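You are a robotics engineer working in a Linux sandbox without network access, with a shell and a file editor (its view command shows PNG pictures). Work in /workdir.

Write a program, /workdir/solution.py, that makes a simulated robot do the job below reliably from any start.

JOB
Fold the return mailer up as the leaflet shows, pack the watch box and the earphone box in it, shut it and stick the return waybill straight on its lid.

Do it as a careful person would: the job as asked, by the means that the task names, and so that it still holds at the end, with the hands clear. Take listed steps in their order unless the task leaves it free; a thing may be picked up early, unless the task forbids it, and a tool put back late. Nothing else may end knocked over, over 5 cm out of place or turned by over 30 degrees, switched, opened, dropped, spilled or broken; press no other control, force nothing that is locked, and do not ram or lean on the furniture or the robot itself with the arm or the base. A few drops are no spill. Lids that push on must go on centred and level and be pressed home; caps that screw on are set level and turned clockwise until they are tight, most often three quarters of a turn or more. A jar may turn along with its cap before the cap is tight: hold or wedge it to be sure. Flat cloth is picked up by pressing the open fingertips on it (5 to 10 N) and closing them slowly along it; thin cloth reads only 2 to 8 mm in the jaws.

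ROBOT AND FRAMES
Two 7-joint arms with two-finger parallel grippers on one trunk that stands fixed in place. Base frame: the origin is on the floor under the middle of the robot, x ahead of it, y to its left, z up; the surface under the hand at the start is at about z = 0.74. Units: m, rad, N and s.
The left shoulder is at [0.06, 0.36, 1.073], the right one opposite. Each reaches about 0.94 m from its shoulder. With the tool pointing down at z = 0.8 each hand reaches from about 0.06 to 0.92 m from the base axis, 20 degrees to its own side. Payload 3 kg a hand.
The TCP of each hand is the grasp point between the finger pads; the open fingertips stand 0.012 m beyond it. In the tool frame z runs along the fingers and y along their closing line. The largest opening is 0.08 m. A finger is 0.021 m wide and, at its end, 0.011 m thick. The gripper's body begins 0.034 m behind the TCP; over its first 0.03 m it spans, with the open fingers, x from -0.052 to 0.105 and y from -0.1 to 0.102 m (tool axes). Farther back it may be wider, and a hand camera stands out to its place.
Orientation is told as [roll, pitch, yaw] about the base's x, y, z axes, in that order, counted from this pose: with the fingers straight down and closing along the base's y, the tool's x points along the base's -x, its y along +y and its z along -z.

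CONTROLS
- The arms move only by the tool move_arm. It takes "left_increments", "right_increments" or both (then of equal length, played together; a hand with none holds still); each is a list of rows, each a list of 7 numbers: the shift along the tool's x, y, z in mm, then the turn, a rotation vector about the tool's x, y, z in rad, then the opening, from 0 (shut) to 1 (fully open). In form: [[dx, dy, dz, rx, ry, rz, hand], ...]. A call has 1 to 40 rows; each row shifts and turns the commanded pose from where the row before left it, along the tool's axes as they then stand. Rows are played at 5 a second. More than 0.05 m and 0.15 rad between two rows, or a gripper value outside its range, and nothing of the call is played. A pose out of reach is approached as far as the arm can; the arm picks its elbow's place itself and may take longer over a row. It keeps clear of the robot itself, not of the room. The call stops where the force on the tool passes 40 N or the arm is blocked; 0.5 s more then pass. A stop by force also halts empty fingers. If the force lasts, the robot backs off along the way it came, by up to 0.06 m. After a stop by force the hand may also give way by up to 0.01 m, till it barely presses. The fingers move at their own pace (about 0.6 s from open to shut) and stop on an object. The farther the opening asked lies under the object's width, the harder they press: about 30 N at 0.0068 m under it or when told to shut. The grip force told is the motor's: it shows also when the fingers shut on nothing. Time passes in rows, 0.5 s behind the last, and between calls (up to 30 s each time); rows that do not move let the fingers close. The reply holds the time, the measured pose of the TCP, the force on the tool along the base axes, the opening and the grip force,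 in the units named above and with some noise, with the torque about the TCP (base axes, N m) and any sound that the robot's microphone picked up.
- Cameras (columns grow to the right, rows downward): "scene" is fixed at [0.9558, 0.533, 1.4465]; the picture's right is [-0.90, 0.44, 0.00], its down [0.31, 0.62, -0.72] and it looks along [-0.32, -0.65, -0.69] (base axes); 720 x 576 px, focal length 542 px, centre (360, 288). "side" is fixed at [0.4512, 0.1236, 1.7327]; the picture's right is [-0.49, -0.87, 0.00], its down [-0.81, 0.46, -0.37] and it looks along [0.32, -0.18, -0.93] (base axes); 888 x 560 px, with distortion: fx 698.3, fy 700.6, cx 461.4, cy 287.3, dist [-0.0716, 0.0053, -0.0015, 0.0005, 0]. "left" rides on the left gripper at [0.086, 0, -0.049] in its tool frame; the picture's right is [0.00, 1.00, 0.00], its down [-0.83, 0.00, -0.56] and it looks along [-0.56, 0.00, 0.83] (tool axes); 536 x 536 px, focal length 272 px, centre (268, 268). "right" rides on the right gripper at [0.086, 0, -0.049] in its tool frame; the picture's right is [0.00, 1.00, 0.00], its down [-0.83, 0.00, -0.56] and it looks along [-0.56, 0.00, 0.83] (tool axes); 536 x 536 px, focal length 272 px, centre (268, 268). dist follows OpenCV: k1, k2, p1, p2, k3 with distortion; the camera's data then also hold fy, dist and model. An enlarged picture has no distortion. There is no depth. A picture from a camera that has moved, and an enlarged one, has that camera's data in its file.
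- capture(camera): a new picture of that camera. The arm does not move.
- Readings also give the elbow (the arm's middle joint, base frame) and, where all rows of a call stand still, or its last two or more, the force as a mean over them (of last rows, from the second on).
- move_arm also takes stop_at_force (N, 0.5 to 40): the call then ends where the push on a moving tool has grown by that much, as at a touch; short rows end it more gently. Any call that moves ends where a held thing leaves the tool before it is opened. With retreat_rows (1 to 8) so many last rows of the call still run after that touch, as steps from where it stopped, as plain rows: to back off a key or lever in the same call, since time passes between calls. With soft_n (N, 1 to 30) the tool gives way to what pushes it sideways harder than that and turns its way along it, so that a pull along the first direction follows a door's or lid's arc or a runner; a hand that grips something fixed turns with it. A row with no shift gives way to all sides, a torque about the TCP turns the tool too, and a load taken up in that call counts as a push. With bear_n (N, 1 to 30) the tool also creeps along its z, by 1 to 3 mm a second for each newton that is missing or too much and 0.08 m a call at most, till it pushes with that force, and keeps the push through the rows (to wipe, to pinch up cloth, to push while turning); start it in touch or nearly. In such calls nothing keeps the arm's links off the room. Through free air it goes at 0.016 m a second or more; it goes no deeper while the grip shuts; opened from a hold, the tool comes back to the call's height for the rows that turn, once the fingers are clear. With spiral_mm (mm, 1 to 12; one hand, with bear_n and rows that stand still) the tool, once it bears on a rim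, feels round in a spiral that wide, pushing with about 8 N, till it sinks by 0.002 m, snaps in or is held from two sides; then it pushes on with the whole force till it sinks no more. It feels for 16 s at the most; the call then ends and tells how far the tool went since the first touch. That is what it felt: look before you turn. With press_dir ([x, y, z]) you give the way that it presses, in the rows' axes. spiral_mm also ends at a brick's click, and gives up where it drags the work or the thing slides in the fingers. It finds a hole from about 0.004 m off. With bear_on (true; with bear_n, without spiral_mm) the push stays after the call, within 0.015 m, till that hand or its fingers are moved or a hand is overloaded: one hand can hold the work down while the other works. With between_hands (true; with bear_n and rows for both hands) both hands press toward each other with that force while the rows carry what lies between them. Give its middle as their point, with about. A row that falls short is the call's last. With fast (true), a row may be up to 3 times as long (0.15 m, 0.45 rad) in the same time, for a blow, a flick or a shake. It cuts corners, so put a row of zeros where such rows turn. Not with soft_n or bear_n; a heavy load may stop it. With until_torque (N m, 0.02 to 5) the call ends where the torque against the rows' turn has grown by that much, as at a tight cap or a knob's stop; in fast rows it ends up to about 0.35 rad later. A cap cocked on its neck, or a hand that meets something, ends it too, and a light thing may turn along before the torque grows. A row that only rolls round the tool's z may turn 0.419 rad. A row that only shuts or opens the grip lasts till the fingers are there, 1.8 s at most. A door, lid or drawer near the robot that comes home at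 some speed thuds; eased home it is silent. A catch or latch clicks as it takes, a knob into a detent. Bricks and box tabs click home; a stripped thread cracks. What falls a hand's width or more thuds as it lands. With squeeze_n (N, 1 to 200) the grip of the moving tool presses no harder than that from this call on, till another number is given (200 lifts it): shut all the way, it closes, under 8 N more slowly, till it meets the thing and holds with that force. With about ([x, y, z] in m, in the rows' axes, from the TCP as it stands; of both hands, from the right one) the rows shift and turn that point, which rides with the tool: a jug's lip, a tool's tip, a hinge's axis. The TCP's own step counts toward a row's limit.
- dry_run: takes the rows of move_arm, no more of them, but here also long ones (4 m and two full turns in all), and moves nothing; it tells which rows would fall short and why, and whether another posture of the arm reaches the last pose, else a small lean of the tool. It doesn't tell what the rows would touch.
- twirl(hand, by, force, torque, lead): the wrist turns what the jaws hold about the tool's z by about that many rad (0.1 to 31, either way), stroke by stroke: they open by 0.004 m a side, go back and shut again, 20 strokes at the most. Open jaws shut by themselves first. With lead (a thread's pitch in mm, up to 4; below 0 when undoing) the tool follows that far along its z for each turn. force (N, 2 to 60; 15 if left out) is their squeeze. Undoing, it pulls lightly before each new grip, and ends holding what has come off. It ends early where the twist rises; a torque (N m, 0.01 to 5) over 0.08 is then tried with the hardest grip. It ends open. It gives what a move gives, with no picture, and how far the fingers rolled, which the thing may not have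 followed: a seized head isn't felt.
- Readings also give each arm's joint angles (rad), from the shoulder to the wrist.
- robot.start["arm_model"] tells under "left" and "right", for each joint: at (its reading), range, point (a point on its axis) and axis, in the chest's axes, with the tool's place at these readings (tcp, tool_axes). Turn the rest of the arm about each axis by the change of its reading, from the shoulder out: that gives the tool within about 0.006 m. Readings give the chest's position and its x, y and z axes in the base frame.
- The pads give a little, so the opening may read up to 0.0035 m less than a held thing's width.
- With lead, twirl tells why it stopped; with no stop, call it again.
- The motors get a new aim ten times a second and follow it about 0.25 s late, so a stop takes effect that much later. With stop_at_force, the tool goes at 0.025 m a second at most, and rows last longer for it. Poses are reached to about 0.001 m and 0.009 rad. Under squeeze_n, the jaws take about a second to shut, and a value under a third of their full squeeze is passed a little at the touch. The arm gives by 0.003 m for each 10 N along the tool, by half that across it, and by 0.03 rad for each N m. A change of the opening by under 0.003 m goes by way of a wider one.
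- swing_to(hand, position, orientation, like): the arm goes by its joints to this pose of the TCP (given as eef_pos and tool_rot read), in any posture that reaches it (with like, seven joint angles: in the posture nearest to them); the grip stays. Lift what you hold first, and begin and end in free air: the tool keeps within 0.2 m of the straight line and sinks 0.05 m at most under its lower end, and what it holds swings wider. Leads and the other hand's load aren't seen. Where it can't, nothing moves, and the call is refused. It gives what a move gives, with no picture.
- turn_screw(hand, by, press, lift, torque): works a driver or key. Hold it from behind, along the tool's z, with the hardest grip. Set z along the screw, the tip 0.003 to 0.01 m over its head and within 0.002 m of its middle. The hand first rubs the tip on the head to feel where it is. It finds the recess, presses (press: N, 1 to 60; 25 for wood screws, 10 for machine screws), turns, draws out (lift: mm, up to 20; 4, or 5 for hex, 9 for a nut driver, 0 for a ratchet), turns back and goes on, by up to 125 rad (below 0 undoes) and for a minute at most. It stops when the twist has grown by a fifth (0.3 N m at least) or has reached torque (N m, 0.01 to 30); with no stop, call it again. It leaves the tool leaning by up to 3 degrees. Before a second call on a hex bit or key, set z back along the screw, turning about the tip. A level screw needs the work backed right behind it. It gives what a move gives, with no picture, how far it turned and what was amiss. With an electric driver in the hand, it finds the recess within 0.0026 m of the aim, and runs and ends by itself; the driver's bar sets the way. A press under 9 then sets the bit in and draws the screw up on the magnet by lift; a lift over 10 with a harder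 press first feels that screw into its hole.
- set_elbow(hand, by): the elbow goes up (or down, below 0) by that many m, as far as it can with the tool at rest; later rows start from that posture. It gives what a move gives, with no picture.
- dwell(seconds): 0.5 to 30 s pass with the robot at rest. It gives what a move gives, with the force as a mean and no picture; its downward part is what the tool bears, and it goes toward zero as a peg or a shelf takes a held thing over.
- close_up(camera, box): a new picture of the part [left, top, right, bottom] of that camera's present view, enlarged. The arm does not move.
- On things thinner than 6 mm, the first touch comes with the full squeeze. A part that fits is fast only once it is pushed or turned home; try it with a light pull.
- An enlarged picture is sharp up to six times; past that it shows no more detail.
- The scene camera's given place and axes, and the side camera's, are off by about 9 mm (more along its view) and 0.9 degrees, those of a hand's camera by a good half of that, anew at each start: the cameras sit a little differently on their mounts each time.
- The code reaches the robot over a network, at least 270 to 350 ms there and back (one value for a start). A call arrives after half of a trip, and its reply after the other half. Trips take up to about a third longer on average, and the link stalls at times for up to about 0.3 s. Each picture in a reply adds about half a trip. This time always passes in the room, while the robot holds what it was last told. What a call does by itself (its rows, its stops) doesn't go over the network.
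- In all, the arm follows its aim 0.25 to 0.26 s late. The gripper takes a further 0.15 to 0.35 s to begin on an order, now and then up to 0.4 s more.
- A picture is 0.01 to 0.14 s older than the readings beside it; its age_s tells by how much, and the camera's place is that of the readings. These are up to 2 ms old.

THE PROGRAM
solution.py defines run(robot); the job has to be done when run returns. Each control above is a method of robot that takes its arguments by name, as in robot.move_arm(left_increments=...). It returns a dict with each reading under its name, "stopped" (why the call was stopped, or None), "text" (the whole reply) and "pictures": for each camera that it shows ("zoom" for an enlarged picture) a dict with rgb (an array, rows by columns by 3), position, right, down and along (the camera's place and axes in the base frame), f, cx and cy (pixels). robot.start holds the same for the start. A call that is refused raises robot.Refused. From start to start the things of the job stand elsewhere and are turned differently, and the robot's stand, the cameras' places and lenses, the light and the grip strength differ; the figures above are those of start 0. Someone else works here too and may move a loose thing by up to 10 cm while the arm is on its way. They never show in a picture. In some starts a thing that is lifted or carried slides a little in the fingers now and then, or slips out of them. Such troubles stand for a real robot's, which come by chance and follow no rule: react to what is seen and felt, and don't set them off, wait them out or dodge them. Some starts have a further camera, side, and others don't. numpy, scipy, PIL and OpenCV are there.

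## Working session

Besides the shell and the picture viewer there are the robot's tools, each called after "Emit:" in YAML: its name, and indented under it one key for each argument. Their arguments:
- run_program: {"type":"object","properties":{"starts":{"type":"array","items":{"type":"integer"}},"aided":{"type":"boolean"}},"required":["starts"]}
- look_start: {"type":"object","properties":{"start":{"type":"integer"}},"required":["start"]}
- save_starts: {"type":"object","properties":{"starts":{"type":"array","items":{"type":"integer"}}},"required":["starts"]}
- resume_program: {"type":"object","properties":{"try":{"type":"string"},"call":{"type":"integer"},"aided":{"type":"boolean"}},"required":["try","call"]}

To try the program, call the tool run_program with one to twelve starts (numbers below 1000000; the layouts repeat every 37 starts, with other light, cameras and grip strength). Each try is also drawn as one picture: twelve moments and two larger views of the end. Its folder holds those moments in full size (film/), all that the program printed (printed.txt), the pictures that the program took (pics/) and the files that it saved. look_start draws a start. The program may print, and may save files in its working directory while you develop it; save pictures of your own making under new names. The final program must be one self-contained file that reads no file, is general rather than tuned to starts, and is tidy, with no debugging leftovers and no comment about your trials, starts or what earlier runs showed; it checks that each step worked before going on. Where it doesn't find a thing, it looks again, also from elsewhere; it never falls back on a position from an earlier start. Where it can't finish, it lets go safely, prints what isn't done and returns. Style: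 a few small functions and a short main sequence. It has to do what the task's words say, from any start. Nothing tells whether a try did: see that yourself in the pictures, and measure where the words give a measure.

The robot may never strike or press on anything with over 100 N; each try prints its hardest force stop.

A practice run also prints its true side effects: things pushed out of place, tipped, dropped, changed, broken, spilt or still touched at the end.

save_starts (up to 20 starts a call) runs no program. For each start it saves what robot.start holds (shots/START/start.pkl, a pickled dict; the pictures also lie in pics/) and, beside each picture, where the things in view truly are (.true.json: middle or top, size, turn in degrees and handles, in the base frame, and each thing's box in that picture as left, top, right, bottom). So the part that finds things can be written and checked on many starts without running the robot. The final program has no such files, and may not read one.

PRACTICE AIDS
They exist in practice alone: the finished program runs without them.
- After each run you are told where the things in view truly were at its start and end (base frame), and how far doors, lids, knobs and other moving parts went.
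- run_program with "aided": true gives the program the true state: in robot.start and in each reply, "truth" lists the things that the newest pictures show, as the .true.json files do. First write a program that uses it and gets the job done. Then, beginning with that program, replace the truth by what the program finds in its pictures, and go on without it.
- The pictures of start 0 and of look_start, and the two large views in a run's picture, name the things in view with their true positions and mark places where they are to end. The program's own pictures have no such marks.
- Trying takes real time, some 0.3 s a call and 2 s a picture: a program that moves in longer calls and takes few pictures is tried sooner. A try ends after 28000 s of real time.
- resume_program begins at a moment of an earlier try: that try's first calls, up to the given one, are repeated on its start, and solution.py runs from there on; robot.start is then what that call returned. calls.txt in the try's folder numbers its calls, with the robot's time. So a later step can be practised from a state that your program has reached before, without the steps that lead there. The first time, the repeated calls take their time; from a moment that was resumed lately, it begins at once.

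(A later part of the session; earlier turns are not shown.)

Emit:
run_program:
  starts: [17,2,9,14,21,0]
  aided: true

```text
start 17: the program ran to its end; ended at 1025 s after 548 calls; force stops 0; side effects: none; picture: runs/063_start17/film.png
truly, at the start (base frame, m): return mailer middle [0.496, -0.049, 0.741], turned -85.0 degrees; watch box middle [0.57, 0.255, 0.749], turned -16.0 degrees; return mailer inside top [0.5, -0.049, 0.743], turned -85.0 degrees; earphone box middle [0.752, 0.164, 0.749], turned -120.0 degrees; return waybill middle [0.515, -0.358, 0.815], turned -88.0 degrees; return mailer left back ear middle [0.576, 0.086, 0.741], turned to 0.0 degrees (shut 90.0, open 0.0); return mailer left lid wing middle [0.67, 0.083, 0.741], turned to 0.0 degrees (shut 90.0, open 0.0); return mailer left inner wall middle [0.477, 0.154, 0.741], turned to 0.0 degrees (shut 90.0, open 0.0); return mailer left wall top middle [0.48, 0.12, 0.741], turned to 0.0 degrees (shut 90.0, open 0.0); return mailer left outer wall middle [0.484, 0.086, 0.741], turned to 0.0 degrees (shut 90.0, open 0.0); label feeder middle [0.547, -0.357, 0.777], turned -88.0 degrees; return mailer right inner wall middle [0.514, -0.252, 0.741], turned to 0.0 degrees (shut 90.0, open 0.0); return mailer right wall top middle [0.511, -0.218, 0.741], turned to 0.0 degrees (shut 90.0, open 0.0); return mailer lid middle [0.68, -0.032, 0.741], turned to -0.0 degrees (shut 90.0, open 0.0); return mailer right outer wall middle [0.508, -0.183, 0.741], turned to 0.0 degrees (shut 90.0, open 0.0); return mailer back wall middle [0.589, -0.04, 0.741], turned to -0.0 degrees (shut 90.0, open 0.0)
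truly, at the end (base frame, m): return mailer middle [0.524, -0.025, 0.741], turned -90.0 degrees; watch box middle [0.57, 0.255, 0.749], turned -16.0 degrees; return mailer inside top [0.528, -0.025, 0.743], turned -90.0 degrees; earphone box middle [0.752, 0.164, 0.749], turned -120.0 degrees; return waybill middle [0.515, -0.358, 0.815], turned -88.0 degrees; label feeder middle [0.547, -0.357, 0.777], turned -88.0 degrees; return mailer left lid wing middle [0.587, 0.09, 0.865], turned to -9.6 degrees (shut 90.0, open 0.0); return mailer right lid wing middle [0.583, -0.14, 0.865], turned to 0.4 degrees (shut 90.0, open 0.0); return mailer right inner wall middle [0.524, -0.229, 0.742], turned to 0.0 degrees (shut 90.0, open 0.0); return mailer left wall top middle [0.523, 0.075, 0.805], turned to 76.2 degrees (shut 90.0, open 0.0); return mailer right back ear middle [0.586, -0.152, 0.772], turned to -2.8 degrees (shut 90.0, open 0.0); return mailer right wall top middle [0.524, -0.195, 0.742], turned to 0.0 degrees (shut 90.0, open 0.0); barrel plug middle [0.584, -0.51, 0.746], turned -90.0 degrees; return mailer left outer wall middle [0.523, 0.078, 0.773], turned to 89.7 degrees (shut 90.0, open 0.0); return mailer tuck flap middle [0.582, -0.025, 0.952], turned to -0.1 degrees (shut 90.0, open 0.0); return mailer right front ear middle [0.458, -0.152, 0.771], turned to -0.6 degrees (shut 90.0, open 0.0)
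truly, parts that move: return mailer left back ear turns from 90 (shut) to 0 (open) degrees: 0 at the start, -15.7 to 90 on the way, 89.6 at the end; return mailer left lid wing turns from 90 (shut) to 0 (open) degrees: 0 at the start, -23.1 to 0.1 on the way, -9.6 at the end; return mailer left inner wall turns from 90 (shut) to 0 (open) degrees: 0 at the start, 0 to 118.7 on the way, 103 at the end; return mailer left wall top turns from 90 (shut) to 0 (open) degrees: 0 at the start, -0.5 to 80.6 on the way, 76.2 at the end; return mailer left outer wall turns from 90 (shut) to 0 (open) degrees: 0 at the start, -2 to 90.4 on the way, 89.7 at the end; return mailer right inner wall turns from 90 (shut) to 0 (open) degrees: 0 at the start, 0 to 0 on the way, 0 at the end; return mailer right wall top turns from 90 (shut) to 0 (open) degrees: 0 at the start, 0 to 0.1 on the way, 0 at the end; return mailer lid turns from 90 (shut) to 0 (open) degrees: -0 at the start, -5.1 to 2.8 on the way, -0.4 at the end
TROUBLE 622s #267 the tabs have not clicked ['roll_side_wall:1005', 'seat_tabs:1022']
TROUBLE 749s #358 the tabs have not clicked ['roll_side_wall:1005', 'seat_tabs:1022']
TROUBLE 871s #447 the tabs have not clicked ['roll_side_wall:1005', 'seat_tabs:1022']
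TROUBLE 994s #536 the tabs have not clicked ['roll_side_wall:1005', 'seat_tabs:1022']
Not done: locking the left wall, folding the right ears, raising the right wall, locking the right wall, packing the earphone box, packing the watch b

start 2: the program ran to its end; ended at 1248 s after 585 calls; force stops 4, the hardest at 40 N; side effects: return bill feed is still touched; return box front is still touched; picture: runs/063_start2/film.png
truly, at the start (base frame, m): return mailer middle [0.473, 0.023, 0.741], turned -97.0 degrees; watch box middle [0.385, 0.329, 0.749], turned 9.0 degrees; return mailer inside top [0.477, 0.023, 0.743], turned -97.0 degrees; earphone box middle [0.608, 0.309, 0.749], turned -155.0 degrees; return waybill middle [0.398, -0.351, 0.815], turned -68.0 degrees; return mailer left inner wall middle [0.497, 0.226, 0.741], turned to 0.0 degrees (shut 90.0, open 0.0); return mailer left wall top middle [0.493, 0.192, 0.741], turned to 0.0 degrees (shut 90.0, open 0.0); return mailer left outer wall middle [0.489, 0.157, 0.741], turned to 0.0 degrees (shut 90.0, open 0.0); return mailer left back ear middle [0.579, 0.139, 0.741], turned to 0.0 degrees (shut 90.0, open 0.0); return mailer right lid wing middle [0.643, -0.114, 0.741], turned to 0.0 degrees (shut 90.0, open 0.0); return mailer left front ear middle [0.397, 0.16, 0.741], turned to -0.0 degrees (shut 90.0, open 0.0); return mailer right back ear middle [0.549, -0.114, 0.741], turned to 0.0 degrees (shut 90.0, open 0.0); return mailer lid middle [0.656, 0.001, 0.741], turned to -0.0 degrees (shut 90.0, open 0.0); return mailer back wall middle [0.565, 0.012, 0.741], turned to -0.0 degrees (shut 90.0, open 0.0); return mailer left lid wing middle [0.671, 0.116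, 0.741], turned to 0.0 degrees (shut 90.0, open 0.0); return mailer tuck flap middle [0.743, -0.009, 0.741], turned to -0.0 degrees (shut 90.0, open 0.0)
truly, at the end (base frame, m): return mailer middle [0.491, 0.092, 0.742], turned -95.0 degrees; watch box middle [0.385, 0.329, 0.749], turned 9.0 degrees; return mailer inside top [0.495, 0.092, 0.743], turned -95.0 degrees; earphone box middle [0.608, 0.309, 0.749], turned -155.0 degrees; return waybill middle [0.398, -0.351, 0.815], turned -68.0 degrees; return mailer left front ear middle [0.465, 0.195, 0.773], turned to 89.5 degrees (shut 90.0, open 0.0); return mailer left inner wall middle [0.499, 0.188, 0.775], turned to 99.1 degrees (shut 90.0, open 0.0); return mailer left wall top middle [0.5, 0.192, 0.806], turned to 80.2 degrees (shut 90.0, open 0.0); return mailer left outer wall middle [0.5, 0.195, 0.774], turned to 89.6 degrees (shut 90.0, open 0.0); return mailer right inner wall middle [0.475, -0.089, 0.803], turned to 1.1 degrees (shut 90.0, open 0.0); return mailer front wall middle [0.429, 0.098, 0.774], turned to 88.2 degrees (shut 90.0, open 0.0); return mailer right wall top middle [0.477, -0.067, 0.777], turned to 17.0 degrees (shut 90.0, open 0.0); return mailer right outer wall middle [0.479, -0.038, 0.758], turned to 31.4 degrees (shut 90.0, open 0.0); return mailer left lid wing middle [0.567, 0.201, 0.865], turned to -11.6 degrees (shut 90.0, open 0.0); return mailer back wall middle [0.556, 0.087, 0.773], turned to 83.8 degrees (shut 90.0, open 0.0); return mailer right lid wing middle [0.542, -0.028, 0.865], turned to -1.2 degrees (shut 90.0, open 0.0)
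truly, parts that move: return mailer left inner wall turns from 90 (shut) to 0 (open) degrees: 0 at the start, 0 to 119.4 on the way, 99.1 at the end; return mailer left wall top turns from 90 (shut) to 0 (open) degrees: 0 at the start, -0.5 to 81.6 on the way, 80.2 at the end; return mailer left outer wall turns from 90 (shut) to 0 (open) degrees: 0 at the start, -1.1 to 90.4 on the way, 89.6 at the end; return mailer left back ear turns from 90 (shut) to 0 (open) degrees: 0 at the start, -19.1 to 90 on the way, 89.5 at the end; return mailer right lid wing turns from 90 (shut) to 0 (open) degrees: 0 at the start, -1.5 to 1.1 on the way, -1.2 at the end; return mailer left front ear turns from 90 (shut) to 0 (open) degrees: -0 at the start, -0 to 90 on the way, 89.5 at the end; return mailer right back ear turns from 90 (shut) to 0 (open) degrees: 0 at the start, -19.1 to 82.2 on the way, 81.9 at the end; return mailer lid turns from 90 (shut) to 0 (open) degrees: -0 at the start, -1.6 to 13.7 on the way, 13.7 at the end
TROUBLE 80s #25 stopped in row 29 (right hand): the arm was blocked (arm near the robot's body); the commanded pose is now the measured one ['raise_fr
TROUBLE 672s #297 the tabs have not clicked ['roll_side_wall:1005', 'seat_tabs:1022']
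TROUBLE 750s #334 stopped in row 22 (left hand): the arm was blocked (arm near the other arm); the commanded pose is now the measured one ['roll_side_
TROUBLE 1066s #493 stopped in row 3 (right hand): the force on the tool passed its limit at 40 N (the readings are from after the stop); the commanded
TROUBLE 1125s #523 stopped in row 3 (right hand): the force on the tool passed its limit at 40 N (the readings are from after the stop); the commanded
TROUBLE 1189s #555 stopped in row 3 (right hand): the force on the tool passed its limit at 40 N (the readings are from after the stop); the commanded
TROUBLE 1248s #585 stopped in row 3 (right hand): the force on the tool passed its limit at 40 N (the readings are from after the stop); the commanded
stopped

start 9: the program ran to its end; ended at 948 s after 464 calls; force stops 1, the hardest at 40 N; side effects: none; picture: runs/063_start9/film.png
truly, at the start (base frame, m): return mailer middle [0.57, -0.094, 0.741], turned -114.0 degrees; watch box middle [0.533, 0.163, 0.749], turned 2.0 degrees; return mailer inside top [0.573, -0.096, 0.743], turned -114.0 degrees; earphone box middle [0.805, 0.052, 0.749], turned 159.0 degrees; return waybill middle [0.674, -0.464, 0.815], turned -53.0 degrees; return mailer right inner wall middle [0.486, -0.28, 0.741], turned to 0.0 degrees (shut 90.0, open 0.0); return mailer right wall top middle [0.5, -0.249, 0.741], turned to 0.0 degrees (shut 90.0, open 0.0); return mailer right outer wall middle [0.514, -0.217, 0.741], turned to 0.0 degrees (shut 90.0, open 0.0); return mailer right front ear middle [0.434, -0.172, 0.741], turned to -0.0 degrees (shut 90.0, open 0.0); return mailer right back ear middle [0.601, -0.248, 0.741], turned to 0.0 degrees (shut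 90.0, open 0.0); return mailer left inner wall middle [0.654, 0.092, 0.741], turned to 0.0 degrees (shut 90.0, open 0.0); label feeder middle [0.699, -0.445, 0.777], turned -53.0 degrees; return mailer left wall top middle [0.64, 0.061, 0.741], turned to 0.0 degrees (shut 90.0, open 0.0); return mailer right lid wing middle [0.691, -0.276, 0.741], turned to 0.0 degrees (shut 90.0, open 0.0); return mailer left outer wall middle [0.626, 0.029, 0.741], turned to 0.0 degrees (shut 90.0, open 0.0); return mailer left front ear middle [0.539, 0.06, 0.741], turned to -0.0 degrees (shut 90.0, open 0.0)
truly, at the end (base frame, m): return mailer middle [0.528, -0.087, 0.741], turned -93.0 degrees; watch box middle [0.534, 0.184, 0.749], turned -2.0 degrees; return mailer inside top [0.532, -0.087, 0.743], turned -93.0 degrees; earphone box middle [0.805, 0.052, 0.749], turned 159.0 degrees; return waybill middle [0.674, -0.464, 0.815], turned -53.0 degrees; return mailer right lid wing middle [0.582, -0.205, 0.865], turned to 0.3 degrees (shut 90.0, open 0.0); return mailer left lid wing middle [0.598, 0.025, 0.865], turned to -11.5 degrees (shut 90.0, open 0.0); label feeder middle [0.699, -0.445, 0.777], turned -53.0 degrees; return mailer right inner wall middle [0.518, -0.291, 0.742], turned to -0.1 degrees (shut 90.0, open 0.0); return mailer left wall top middle [0.533, 0.013, 0.805], turned to 81.1 degrees (shut 90.0, open 0.0); return mailer right back ear middle [0.585, -0.217, 0.772], turned to -4.6 degrees (shut 90.0, open 0.0); return mailer right wall top middle [0.52, -0.256, 0.742], turned to -0.1 degrees (shut 90.0, open 0.0); return mailer tuck flap middle [0.587, -0.09, 0.952], turned to -0.2 degrees (shut 90.0, open 0.0); return mailer left outer wall middle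 [0.533, 0.017, 0.773], turned to 89.6 degrees (shut 90.0, open 0.0); return mailer left inner wall middle [0.533, 0.01, 0.775], turned to 98.2 degrees (shut 90.0, open 0.0); return mailer right front ear middle [0.457, -0.211, 0.772], turned to 0.0 degrees (shut 90.0, open 0.0)
truly, parts that move: return mailer right inner wall turns from 90 (shut) to 0 (open) degrees: 0 at the start, -0.1 to 0 on the way, -0.1 at the end; return mailer right wall top turns from 90 (shut) to 0 (open) degrees: 0 at the start, -0.1 to 0 on the way, -0.1 at the end; return mailer right outer wall turns from 90 (shut) to 0 (open) degrees: 0 at the start, 0 to 1.3 on the way, 0.1 at the end; return mailer right front ear turns from 90 (shut) to 0 (open) degrees: -0 at the start, -0 to -0 on the way, 0 at the end; return mailer right back ear turns from 90 (shut) to 0 (open) degrees: 0 at the start, -17.2 to 1 on the way, -4.6 at the end; return mailer left inner wall turns from 90 (shut) to 0 (open) degrees: 0 at the start, 0 to 121.2 on the way, 98.2 at the end; return mailer left wall top turns from 90 (shut) to 0 (open) degrees: 0 at the start, -0.5 to 83.4 on the way, 81.1 at the end; return mailer right lid wing turns from 90 (shut) to 0 (open) degrees: 0 at the start, 0 to 1 on the way, 0.3 at the end
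TROUBLE 586s #240 the tabs have not clicked ['roll_side_wall:1005', 'seat_tabs:1022']
TROUBLE 661s #275 stopped in row 6 (left hand): the force on the tool passed its limit at 40 N (the readings are from after the stop); the commanded p
TROUBLE 788s #363 the tabs have not clicked ['roll_side_wall:1005', 'seat_tabs:1022']
TROUBLE 920s #454 the tabs have not clicked ['roll_side_wall:1005', 'seat_tabs:1022']
Not done: locking the left wall, folding the right ears, raising the right wall, locking the right wall, packing the earphone box, packing the watch b

start 14: the program ran to its end; ended at 934 s after 512 calls; force stops 0; side effects: none; picture: runs/063_start14/film.png
truly, at the start (base frame, m): return mailer middle [0.467, -0.16, 0.741], turned -78.0 degrees; watch box middle [0.51, 0.178, 0.749], turned 9.0 degrees; return mailer inside top [0.471, -0.159, 0.743], turned -78.0 degrees; earphone box middle [0.661, 0.112, 0.749], turned -177.0 degrees; return waybill middle [0.6, -0.396, 0.815], turned -108.0 degrees; label feeder middle [0.631, -0.406, 0.777], turned -108.0 degrees; return mailer right inner wall middle [0.51, -0.36, 0.741], turned to 0.0 degrees (shut 90.0, open 0.0); return mailer right wall top middle [0.503, -0.326, 0.741], turned to 0.0 degrees (shut 90.0, open 0.0); return mailer left inner wall middle [0.423, 0.039, 0.741], turned to 0.0 degrees (shut 90.0, open 0.0); return mailer right outer wall middle [0.496, -0.292, 0.741], turned to 0.0 degrees (shut 90.0, open 0.0); return mailer left wall top middle [0.43, 0.006, 0.741], turned to 0.0 degrees (shut 90.0, open 0.0); return mailer left back ear middle [0.529, -0.016, 0.741], turned to 0.0 degrees (shut 90.0, open 0.0); return mailer right back ear middle [0.584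, -0.265, 0.741], turned to 0.0 degrees (shut 90.0, open 0.0); return mailer left outer wall middle [0.438, -0.028, 0.741], turned to 0.0 degrees (shut 90.0, open 0.0); return mailer right front ear middle [0.404, -0.304, 0.741], turned to -0.0 degrees (shut 90.0, open 0.0); return mailer left lid wing middle [0.623, -0.008, 0.741], turned to 0.0 degrees (shut 90.0, open 0.0)
truly, at the end (base frame, m): return mailer middle [0.522, -0.074, 0.741], turned -91.0 degrees; watch box middle [0.514, 0.197, 0.749], turned -2.0 degrees; return mailer inside top [0.526, -0.074, 0.743], turned -91.0 degrees; earphone box middle [0.661, 0.112, 0.749], turned -177.0 degrees; return waybill middle [0.6, -0.396, 0.815], turned -108.0 degrees; label feeder middle [0.631, -0.406, 0.777], turned -108.0 degrees; return mailer right lid wing middle [0.581, -0.191, 0.865], turned to 0.0 degrees (shut 90.0, open 0.0); return mailer left lid wing middle [0.588, 0.04, 0.865], turned to -11.7 degrees (shut 90.0, open 0.0); return mailer right inner wall middle [0.52, -0.279, 0.742], turned to -0.0 degrees (shut 90.0, open 0.0); return mailer left wall top middle [0.524, 0.026, 0.805], turned to 80.2 degrees (shut 90.0, open 0.0); return mailer right back ear middle [0.582, -0.203, 0.772], turned to -0.7 degrees (shut 90.0, open 0.0); return mailer right wall top middle [0.52, -0.244, 0.742], turned to -0.0 degrees (shut 90.0, open 0.0); return mailer left outer wall middle [0.524, 0.029, 0.773], turned to 89.6 degrees (shut 90.0, open 0.0); return mailer tuck flap middle [0.581, -0.075, 0.952], turned to 0.0 degrees (shut 90.0, open 0.0); return mailer right front ear middle [0.456, -0.201, 0.772], turned to 0.0 degrees (shut 90.0, open 0.0); return mailer left back ear middle [0.557, 0.025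, 0.771], turned to 89.6 degrees (shut 90.0, open 0.0)
truly, parts that move: return mailer right inner wall turns from 90 (shut) to 0 (open) degrees: 0 at the start, 0 to 0 on the way, -0 at the end; return mailer right wall top turns from 90 (shut) to 0 (open) degrees: 0 at the start, -0.1 to 0 on the way, -0 at the end; return mailer left inner wall turns from 90 (shut) to 0 (open) degrees: 0 at the start, 0 to 122.8 on the way, 99.1 at the end; return mailer right outer wall turns from 90 (shut) to 0 (open) degrees: 0 at the start, 0 to 1 on the way, 0.1 at the end; return mailer left wall top turns from 90 (shut) to 0 (open) degrees: 0 at the start, -0.5 to 82.6 on the way, 80.2 at the end; return mailer left back ear turns from 90 (shut) to 0 (open) degrees: 0 at the start, -12.7 to 90.1 on the way, 89.6 at the end; return mailer right back ear turns from 90 (shut) to 0 (open) degrees: 0 at the start, -12.7 to 1 on the way, -0.7 at the end; return mailer left outer wall turns from 90 (shut) to 0 (open) degrees: 0 at the start, -2.2 to 90.4 on the way, 89.6 at the end
TROUBLE 545s #235 the tabs have not clicked ['roll_side_wall:1005', 'seat_tabs:1022']
TROUBLE 678s #331 the tabs have not clicked ['roll_side_wall:1005', 'seat_tabs:1022']
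TROUBLE 799s #420 the tabs have not clicked ['roll_side_wall:1005', 'seat_tabs:1022']
TROUBLE 911s #505 the tabs have not clicked ['roll_side_wall:1005', 'seat_tabs:1022']
Not done: locking the left wall, folding the right ears, raising the right wall, locking the right wall, packing the earphone box, packing the watch b

start 21: the program ran to its end; ended at 497 s after 182 calls; force stops 4, the hardest at 40 N; side effects: none; picture: runs/063_start21/film.png
truly, at the start (base frame, m): return mailer middle [0.557, 0.044, 0.741], turned -90.0 degrees; watch box middle [0.499, 0.354, 0.749], turned 91.0 degrees; return mailer inside top [0.561, 0.044, 0.743], turned -90.0 degrees; earphone box middle [0.827, 0.243, 0.749], turned -148.0 degrees; return waybill middle [0.709, -0.242, 0.815], turned -80.0 degrees; return mailer right inner wall middle [0.555, -0.16, 0.741], turned to 0.0 degrees (shut 90.0, open 0.0); return mailer right wall top middle [0.556, -0.126, 0.741], turned to 0.0 degrees (shut 90.0, open 0.0); label feeder middle [0.741, -0.237, 0.777], turned -80.0 degrees; return mailer right outer wall middle [0.556, -0.091, 0.741], turned to 0.0 degrees (shut 90.0, open 0.0); return mailer right back ear middle [0.648, -0.084, 0.741], turned to 0.0 degrees (shut 90.0, open 0.0); return mailer left inner wall middle [0.559, 0.248, 0.741], turned to 0.0 degrees (shut 90.0, open 0.0); return mailer left wall top middle [0.559, 0.214, 0.741], turned to 0.0 degrees (shut 90.0, open 0.0); return mailer right front ear middle [0.464, -0.083, 0.741], turned to -0.0 degrees (shut 90.0, open 0.0); return mailer left outer wall middle [0.558, 0.179, 0.741], turned to 0.0 degrees (shut 90.0, open 0.0); return mailer right lid wing middle [0.742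, -0.073, 0.741], turned to 0.0 degrees (shut 90.0, open 0.0); return mailer left back ear middle [0.65, 0.171, 0.741], turned to 0.0 degrees (shut 90.0, open 0.0)
truly, at the end (base frame, m): return mailer middle [0.538, -0.007, 0.742], turned -93.0 degrees; watch box middle [0.499, 0.354, 0.749], turned 91.0 degrees; return mailer inside top [0.542, -0.008, 0.743], turned -93.0 degrees; earphone box middle [0.827, 0.243, 0.749], turned -148.0 degrees; return waybill middle [0.709, -0.242, 0.815], turned -80.0 degrees; lock lead middle [0.568, -0.434, 0.743]; return mailer left inner wall middle [0.548, 0.196, 0.742], turned to -0.0 degrees (shut 90.0, open 0.0); return mailer right inner wall middle [0.529, -0.211, 0.742], turned to -0.0 degrees (shut 90.0, open 0.0); barrel plug middle [0.684, -0.41, 0.746], turned -90.0 degrees; return mailer left wall top middle [0.546, 0.162, 0.742], turned to 0.1 degrees (shut 90.0, open 0.0); label feeder middle [0.741, -0.237, 0.777], turned -80.0 degrees; return mailer right wall top middle [0.53, -0.177, 0.742], turned to -0.0 degrees (shut 90.0, open 0.0); return mailer left front ear middle [0.463, 0.124, 0.764], turned to 0.0 degrees (shut 90.0, open 0.0); return mailer left outer wall middle [0.545, 0.127, 0.742], turned to -0.0 degrees (shut 90.0, open 0.0); return mailer right outer wall middle [0.532, -0.142, 0.742], turned to 0.0 degrees (shut 90.0, open 0.0); lock lead middle [0.568, -0.53, 0.743]
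truly, parts that move: return mailer right inner wall turns from 90 (shut) to 0 (open) degrees: 0 at the start, 0 to 0 on the way, -0 at the end; return mailer right wall top turns from 90 (shut) to 0 (open) degrees: 0 at the start, 0 to 0 on the way, -0 at the end; return mailer right outer wall turns from 90 (shut) to 0 (open) degrees: 0 at the start, 0 to 0.2 on the way, 0 at the end; return mailer right back ear turns from 90 (shut) to 0 (open) degrees: 0 at the start, 0 to 0.1 on the way, 0.1 at the end; return mailer left inner wall turns from 90 (shut) to 0 (open) degrees: 0 at the start, 0 to 0 on the way, -0 at the end; return mailer left wall top turns from 90 (shut) to 0 (open) degrees: 0 at the start, 0 to 0.1 on the way, 0.1 at the end; return mailer right front ear turns from 90 (shut) to 0 (open) degrees: -0 at the start, -0 to -0 on the way, 0 at the end; return mailer left outer wall turns from 90 (shut) to 0 (open) degrees: 0 at the start, 0 to 0.6 on the way, -0 at the end
TROUBLE 261s #95 stopped in row 17 (right hand): the force on the tool passed its limit at 40 N (the readings are from after the stop); the commanded 
TROUBLE 330s #121 stopped in row 17 (right hand): the force on the tool passed its limit at 40 N (the readings are from after the stop); the commanded
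TROUBLE 403s #148 stopped in row 17 (right hand): the force on the tool passed its limit at 40 N (the readings are from after the stop); the commanded
TROUBLE 475s #175 stopped in row 17 (right hand): the force on the tool passed its limit at 40 N (the readings are from after the stop); the commanded
Not done: creasing the back wall, raising the back wall, folding the left ears, raising the left wall, locking the left wall, folding the right ears,

start 0: the program ran to its end; ended at 214 s after 69 calls; force stops 0; side effects: none; picture: runs/063_start0/film.png
truly, at the start (base frame, m): return mailer middle [0.68, -0.09, 0.741], turned 127.0 degrees; watch box middle [0.6, 0.166, 0.749], turned 156.0 degrees; return mailer inside top [0.677, -0.092, 0.743], turned 127.0 degrees; earphone box middle [0.859, 0.243, 0.749], turned -158.0 degrees; return waybill middle [0.744, -0.408, 0.815], turned -79.0 degrees; return mailer left lid wing middle [0.599, -0.293, 0.741], turned to 0.0 degrees (shut 90.0, open 0.0); return mailer right inner wall middle [0.558, 0.075, 0.741], turned to 0.0 degrees (shut 90.0, open 0.0); return mailer tuck flap middle [0.461, -0.252, 0.741], turned to -0.0 degrees (shut 90.0, open 0.0); return mailer lid middle [0.532, -0.199, 0.741], turned to -0.0 degrees (shut 90.0, open 0.0); return mailer right wall top middle [0.579, 0.047, 0.741], turned to 0.0 degrees (shut 90.0, open 0.0); return mailer left back ear middle [0.682, -0.246, 0.741], turned to 0.0 degrees (shut 90.0, open 0.0); return mailer back wall middle [0.605, -0.145, 0.741], turned to -0.0 degrees (shut 90.0, open 0.0); return mailer right outer wall middle [0.599, 0.019, 0.741], turned to 0.0 degrees (shut 90.0, open 0.0); label feeder middle [0.776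, -0.402, 0.777], turned -79.0 degrees; return mailer right front ear middle [0.678, 0.067, 0.741], turned to -0.0 degrees (shut 90.0, open 0.0); return mailer right back ear middle [0.53, -0.042, 0.741], turned to 0.0 degrees (shut 90.0, open 0.0)
truly, at the end (base frame, m): return mailer middle [0.68, -0.09, 0.741], turned 127.0 degrees; watch box middle [0.6, 0.166, 0.749], turned 156.0 degrees; return mailer inside top [0.677, -0.092, 0.743], turned 127.0 degrees; earphone box middle [0.859, 0.243, 0.749], turned -158.0 degrees; return waybill middle [0.744, -0.408, 0.815], turned -79.0 degrees; label feeder middle [0.776, -0.402, 0.777], turned -79.0 degrees; lock lead middle [0.618, -0.534, 0.743]; return mailer left lid wing middle [0.599, -0.293, 0.741], turned to 0.0 degrees (shut 90.0, open 0.0); barrel plug middle [0.734, -0.557, 0.746], turned -90.0 degrees; return mailer left back ear middle [0.682, -0.246, 0.741], turned to 0.0 degrees (shut 90.0, open 0.0); return mailer right front ear middle [0.678, 0.067, 0.741], turned to -0.0 degrees (shut 90.0, open 0.0); return mailer right inner wall middle [0.558, 0.075, 0.741], turned to 0.0 degrees (shut 90.0, open 0.0); return mailer right wall top middle [0.579, 0.047, 0.741], turned to 0.0 degrees (shut 90.0, open 0.0); barrel plug middle [0.734, -0.606, 0.746], turned -90.0 degrees; lock lead middle [0.618, -0.63, 0.743]; return mailer right outer wall middle [0.599, 0.019, 0.741], turned to 0.0 degrees (shut 90.0, open 0.0)
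truly, parts that move: return mailer left lid wing turns from 90 (shut) to 0 (open) degrees: 0 at the start, 0 to 0 on the way, 0 at the end; return mailer right inner wall turns from 90 (shut) to 0 (open) degrees: 0 at the start, 0 to 0 on the way, 0 at the end; return mailer tuck flap turns from 90 (shut) to 0 (open) degrees: -0 at the start, -0 to -0 on the way, -0 at the end; return mailer lid turns from 90 (shut) to 0 (open) degrees: -0 at the start, -0 to -0 on the way, -0 at the end; return mailer right wall top turns from 90 (shut) to 0 (open) degrees: 0 at the start, 0 to 0 on the way, 0 at the end; return mailer left back ear turns from 90 (shut) to 0 (open) degrees: 0 at the start, 0 to 0 on the way, 0 at the end; return mailer back wall turns from 90 (shut) to 0 (open) degrees: -0 at the start, -0 to -0 on the way, -0 at the end; return mailer right outer wall turns from 90 (shut) to 0 (open) degrees: 0 at the start, 0 to 0 on the way, 0 at the end
TROUBLE 65s #18 the arms cannot make this move ['raise_front_wall:843', 'bring_to_edge:837', 'slide_blank:826', 'move:244']
TROUBLE 108s #33 the arms cannot make this move ['raise_front_wall:843', 'bring_to_edge:837', 'slide_blank:826', 'move:244']
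TROUBLE 151s #47 the arms cannot make this move ['raise_front_wall:843', 'bring_to_edge:837', 'slide_blank:826', 'move:244']
TROUBLE 197s #64 the arms cannot make this move ['raise_front_wall:843', 'bring_to_edge:837', 'slide_blank:826', 'move:244']
Not done: raising the front wall, creasing the back wall, raising the back wall, folding the left ears, raising the left wall, locking the left wall,
```

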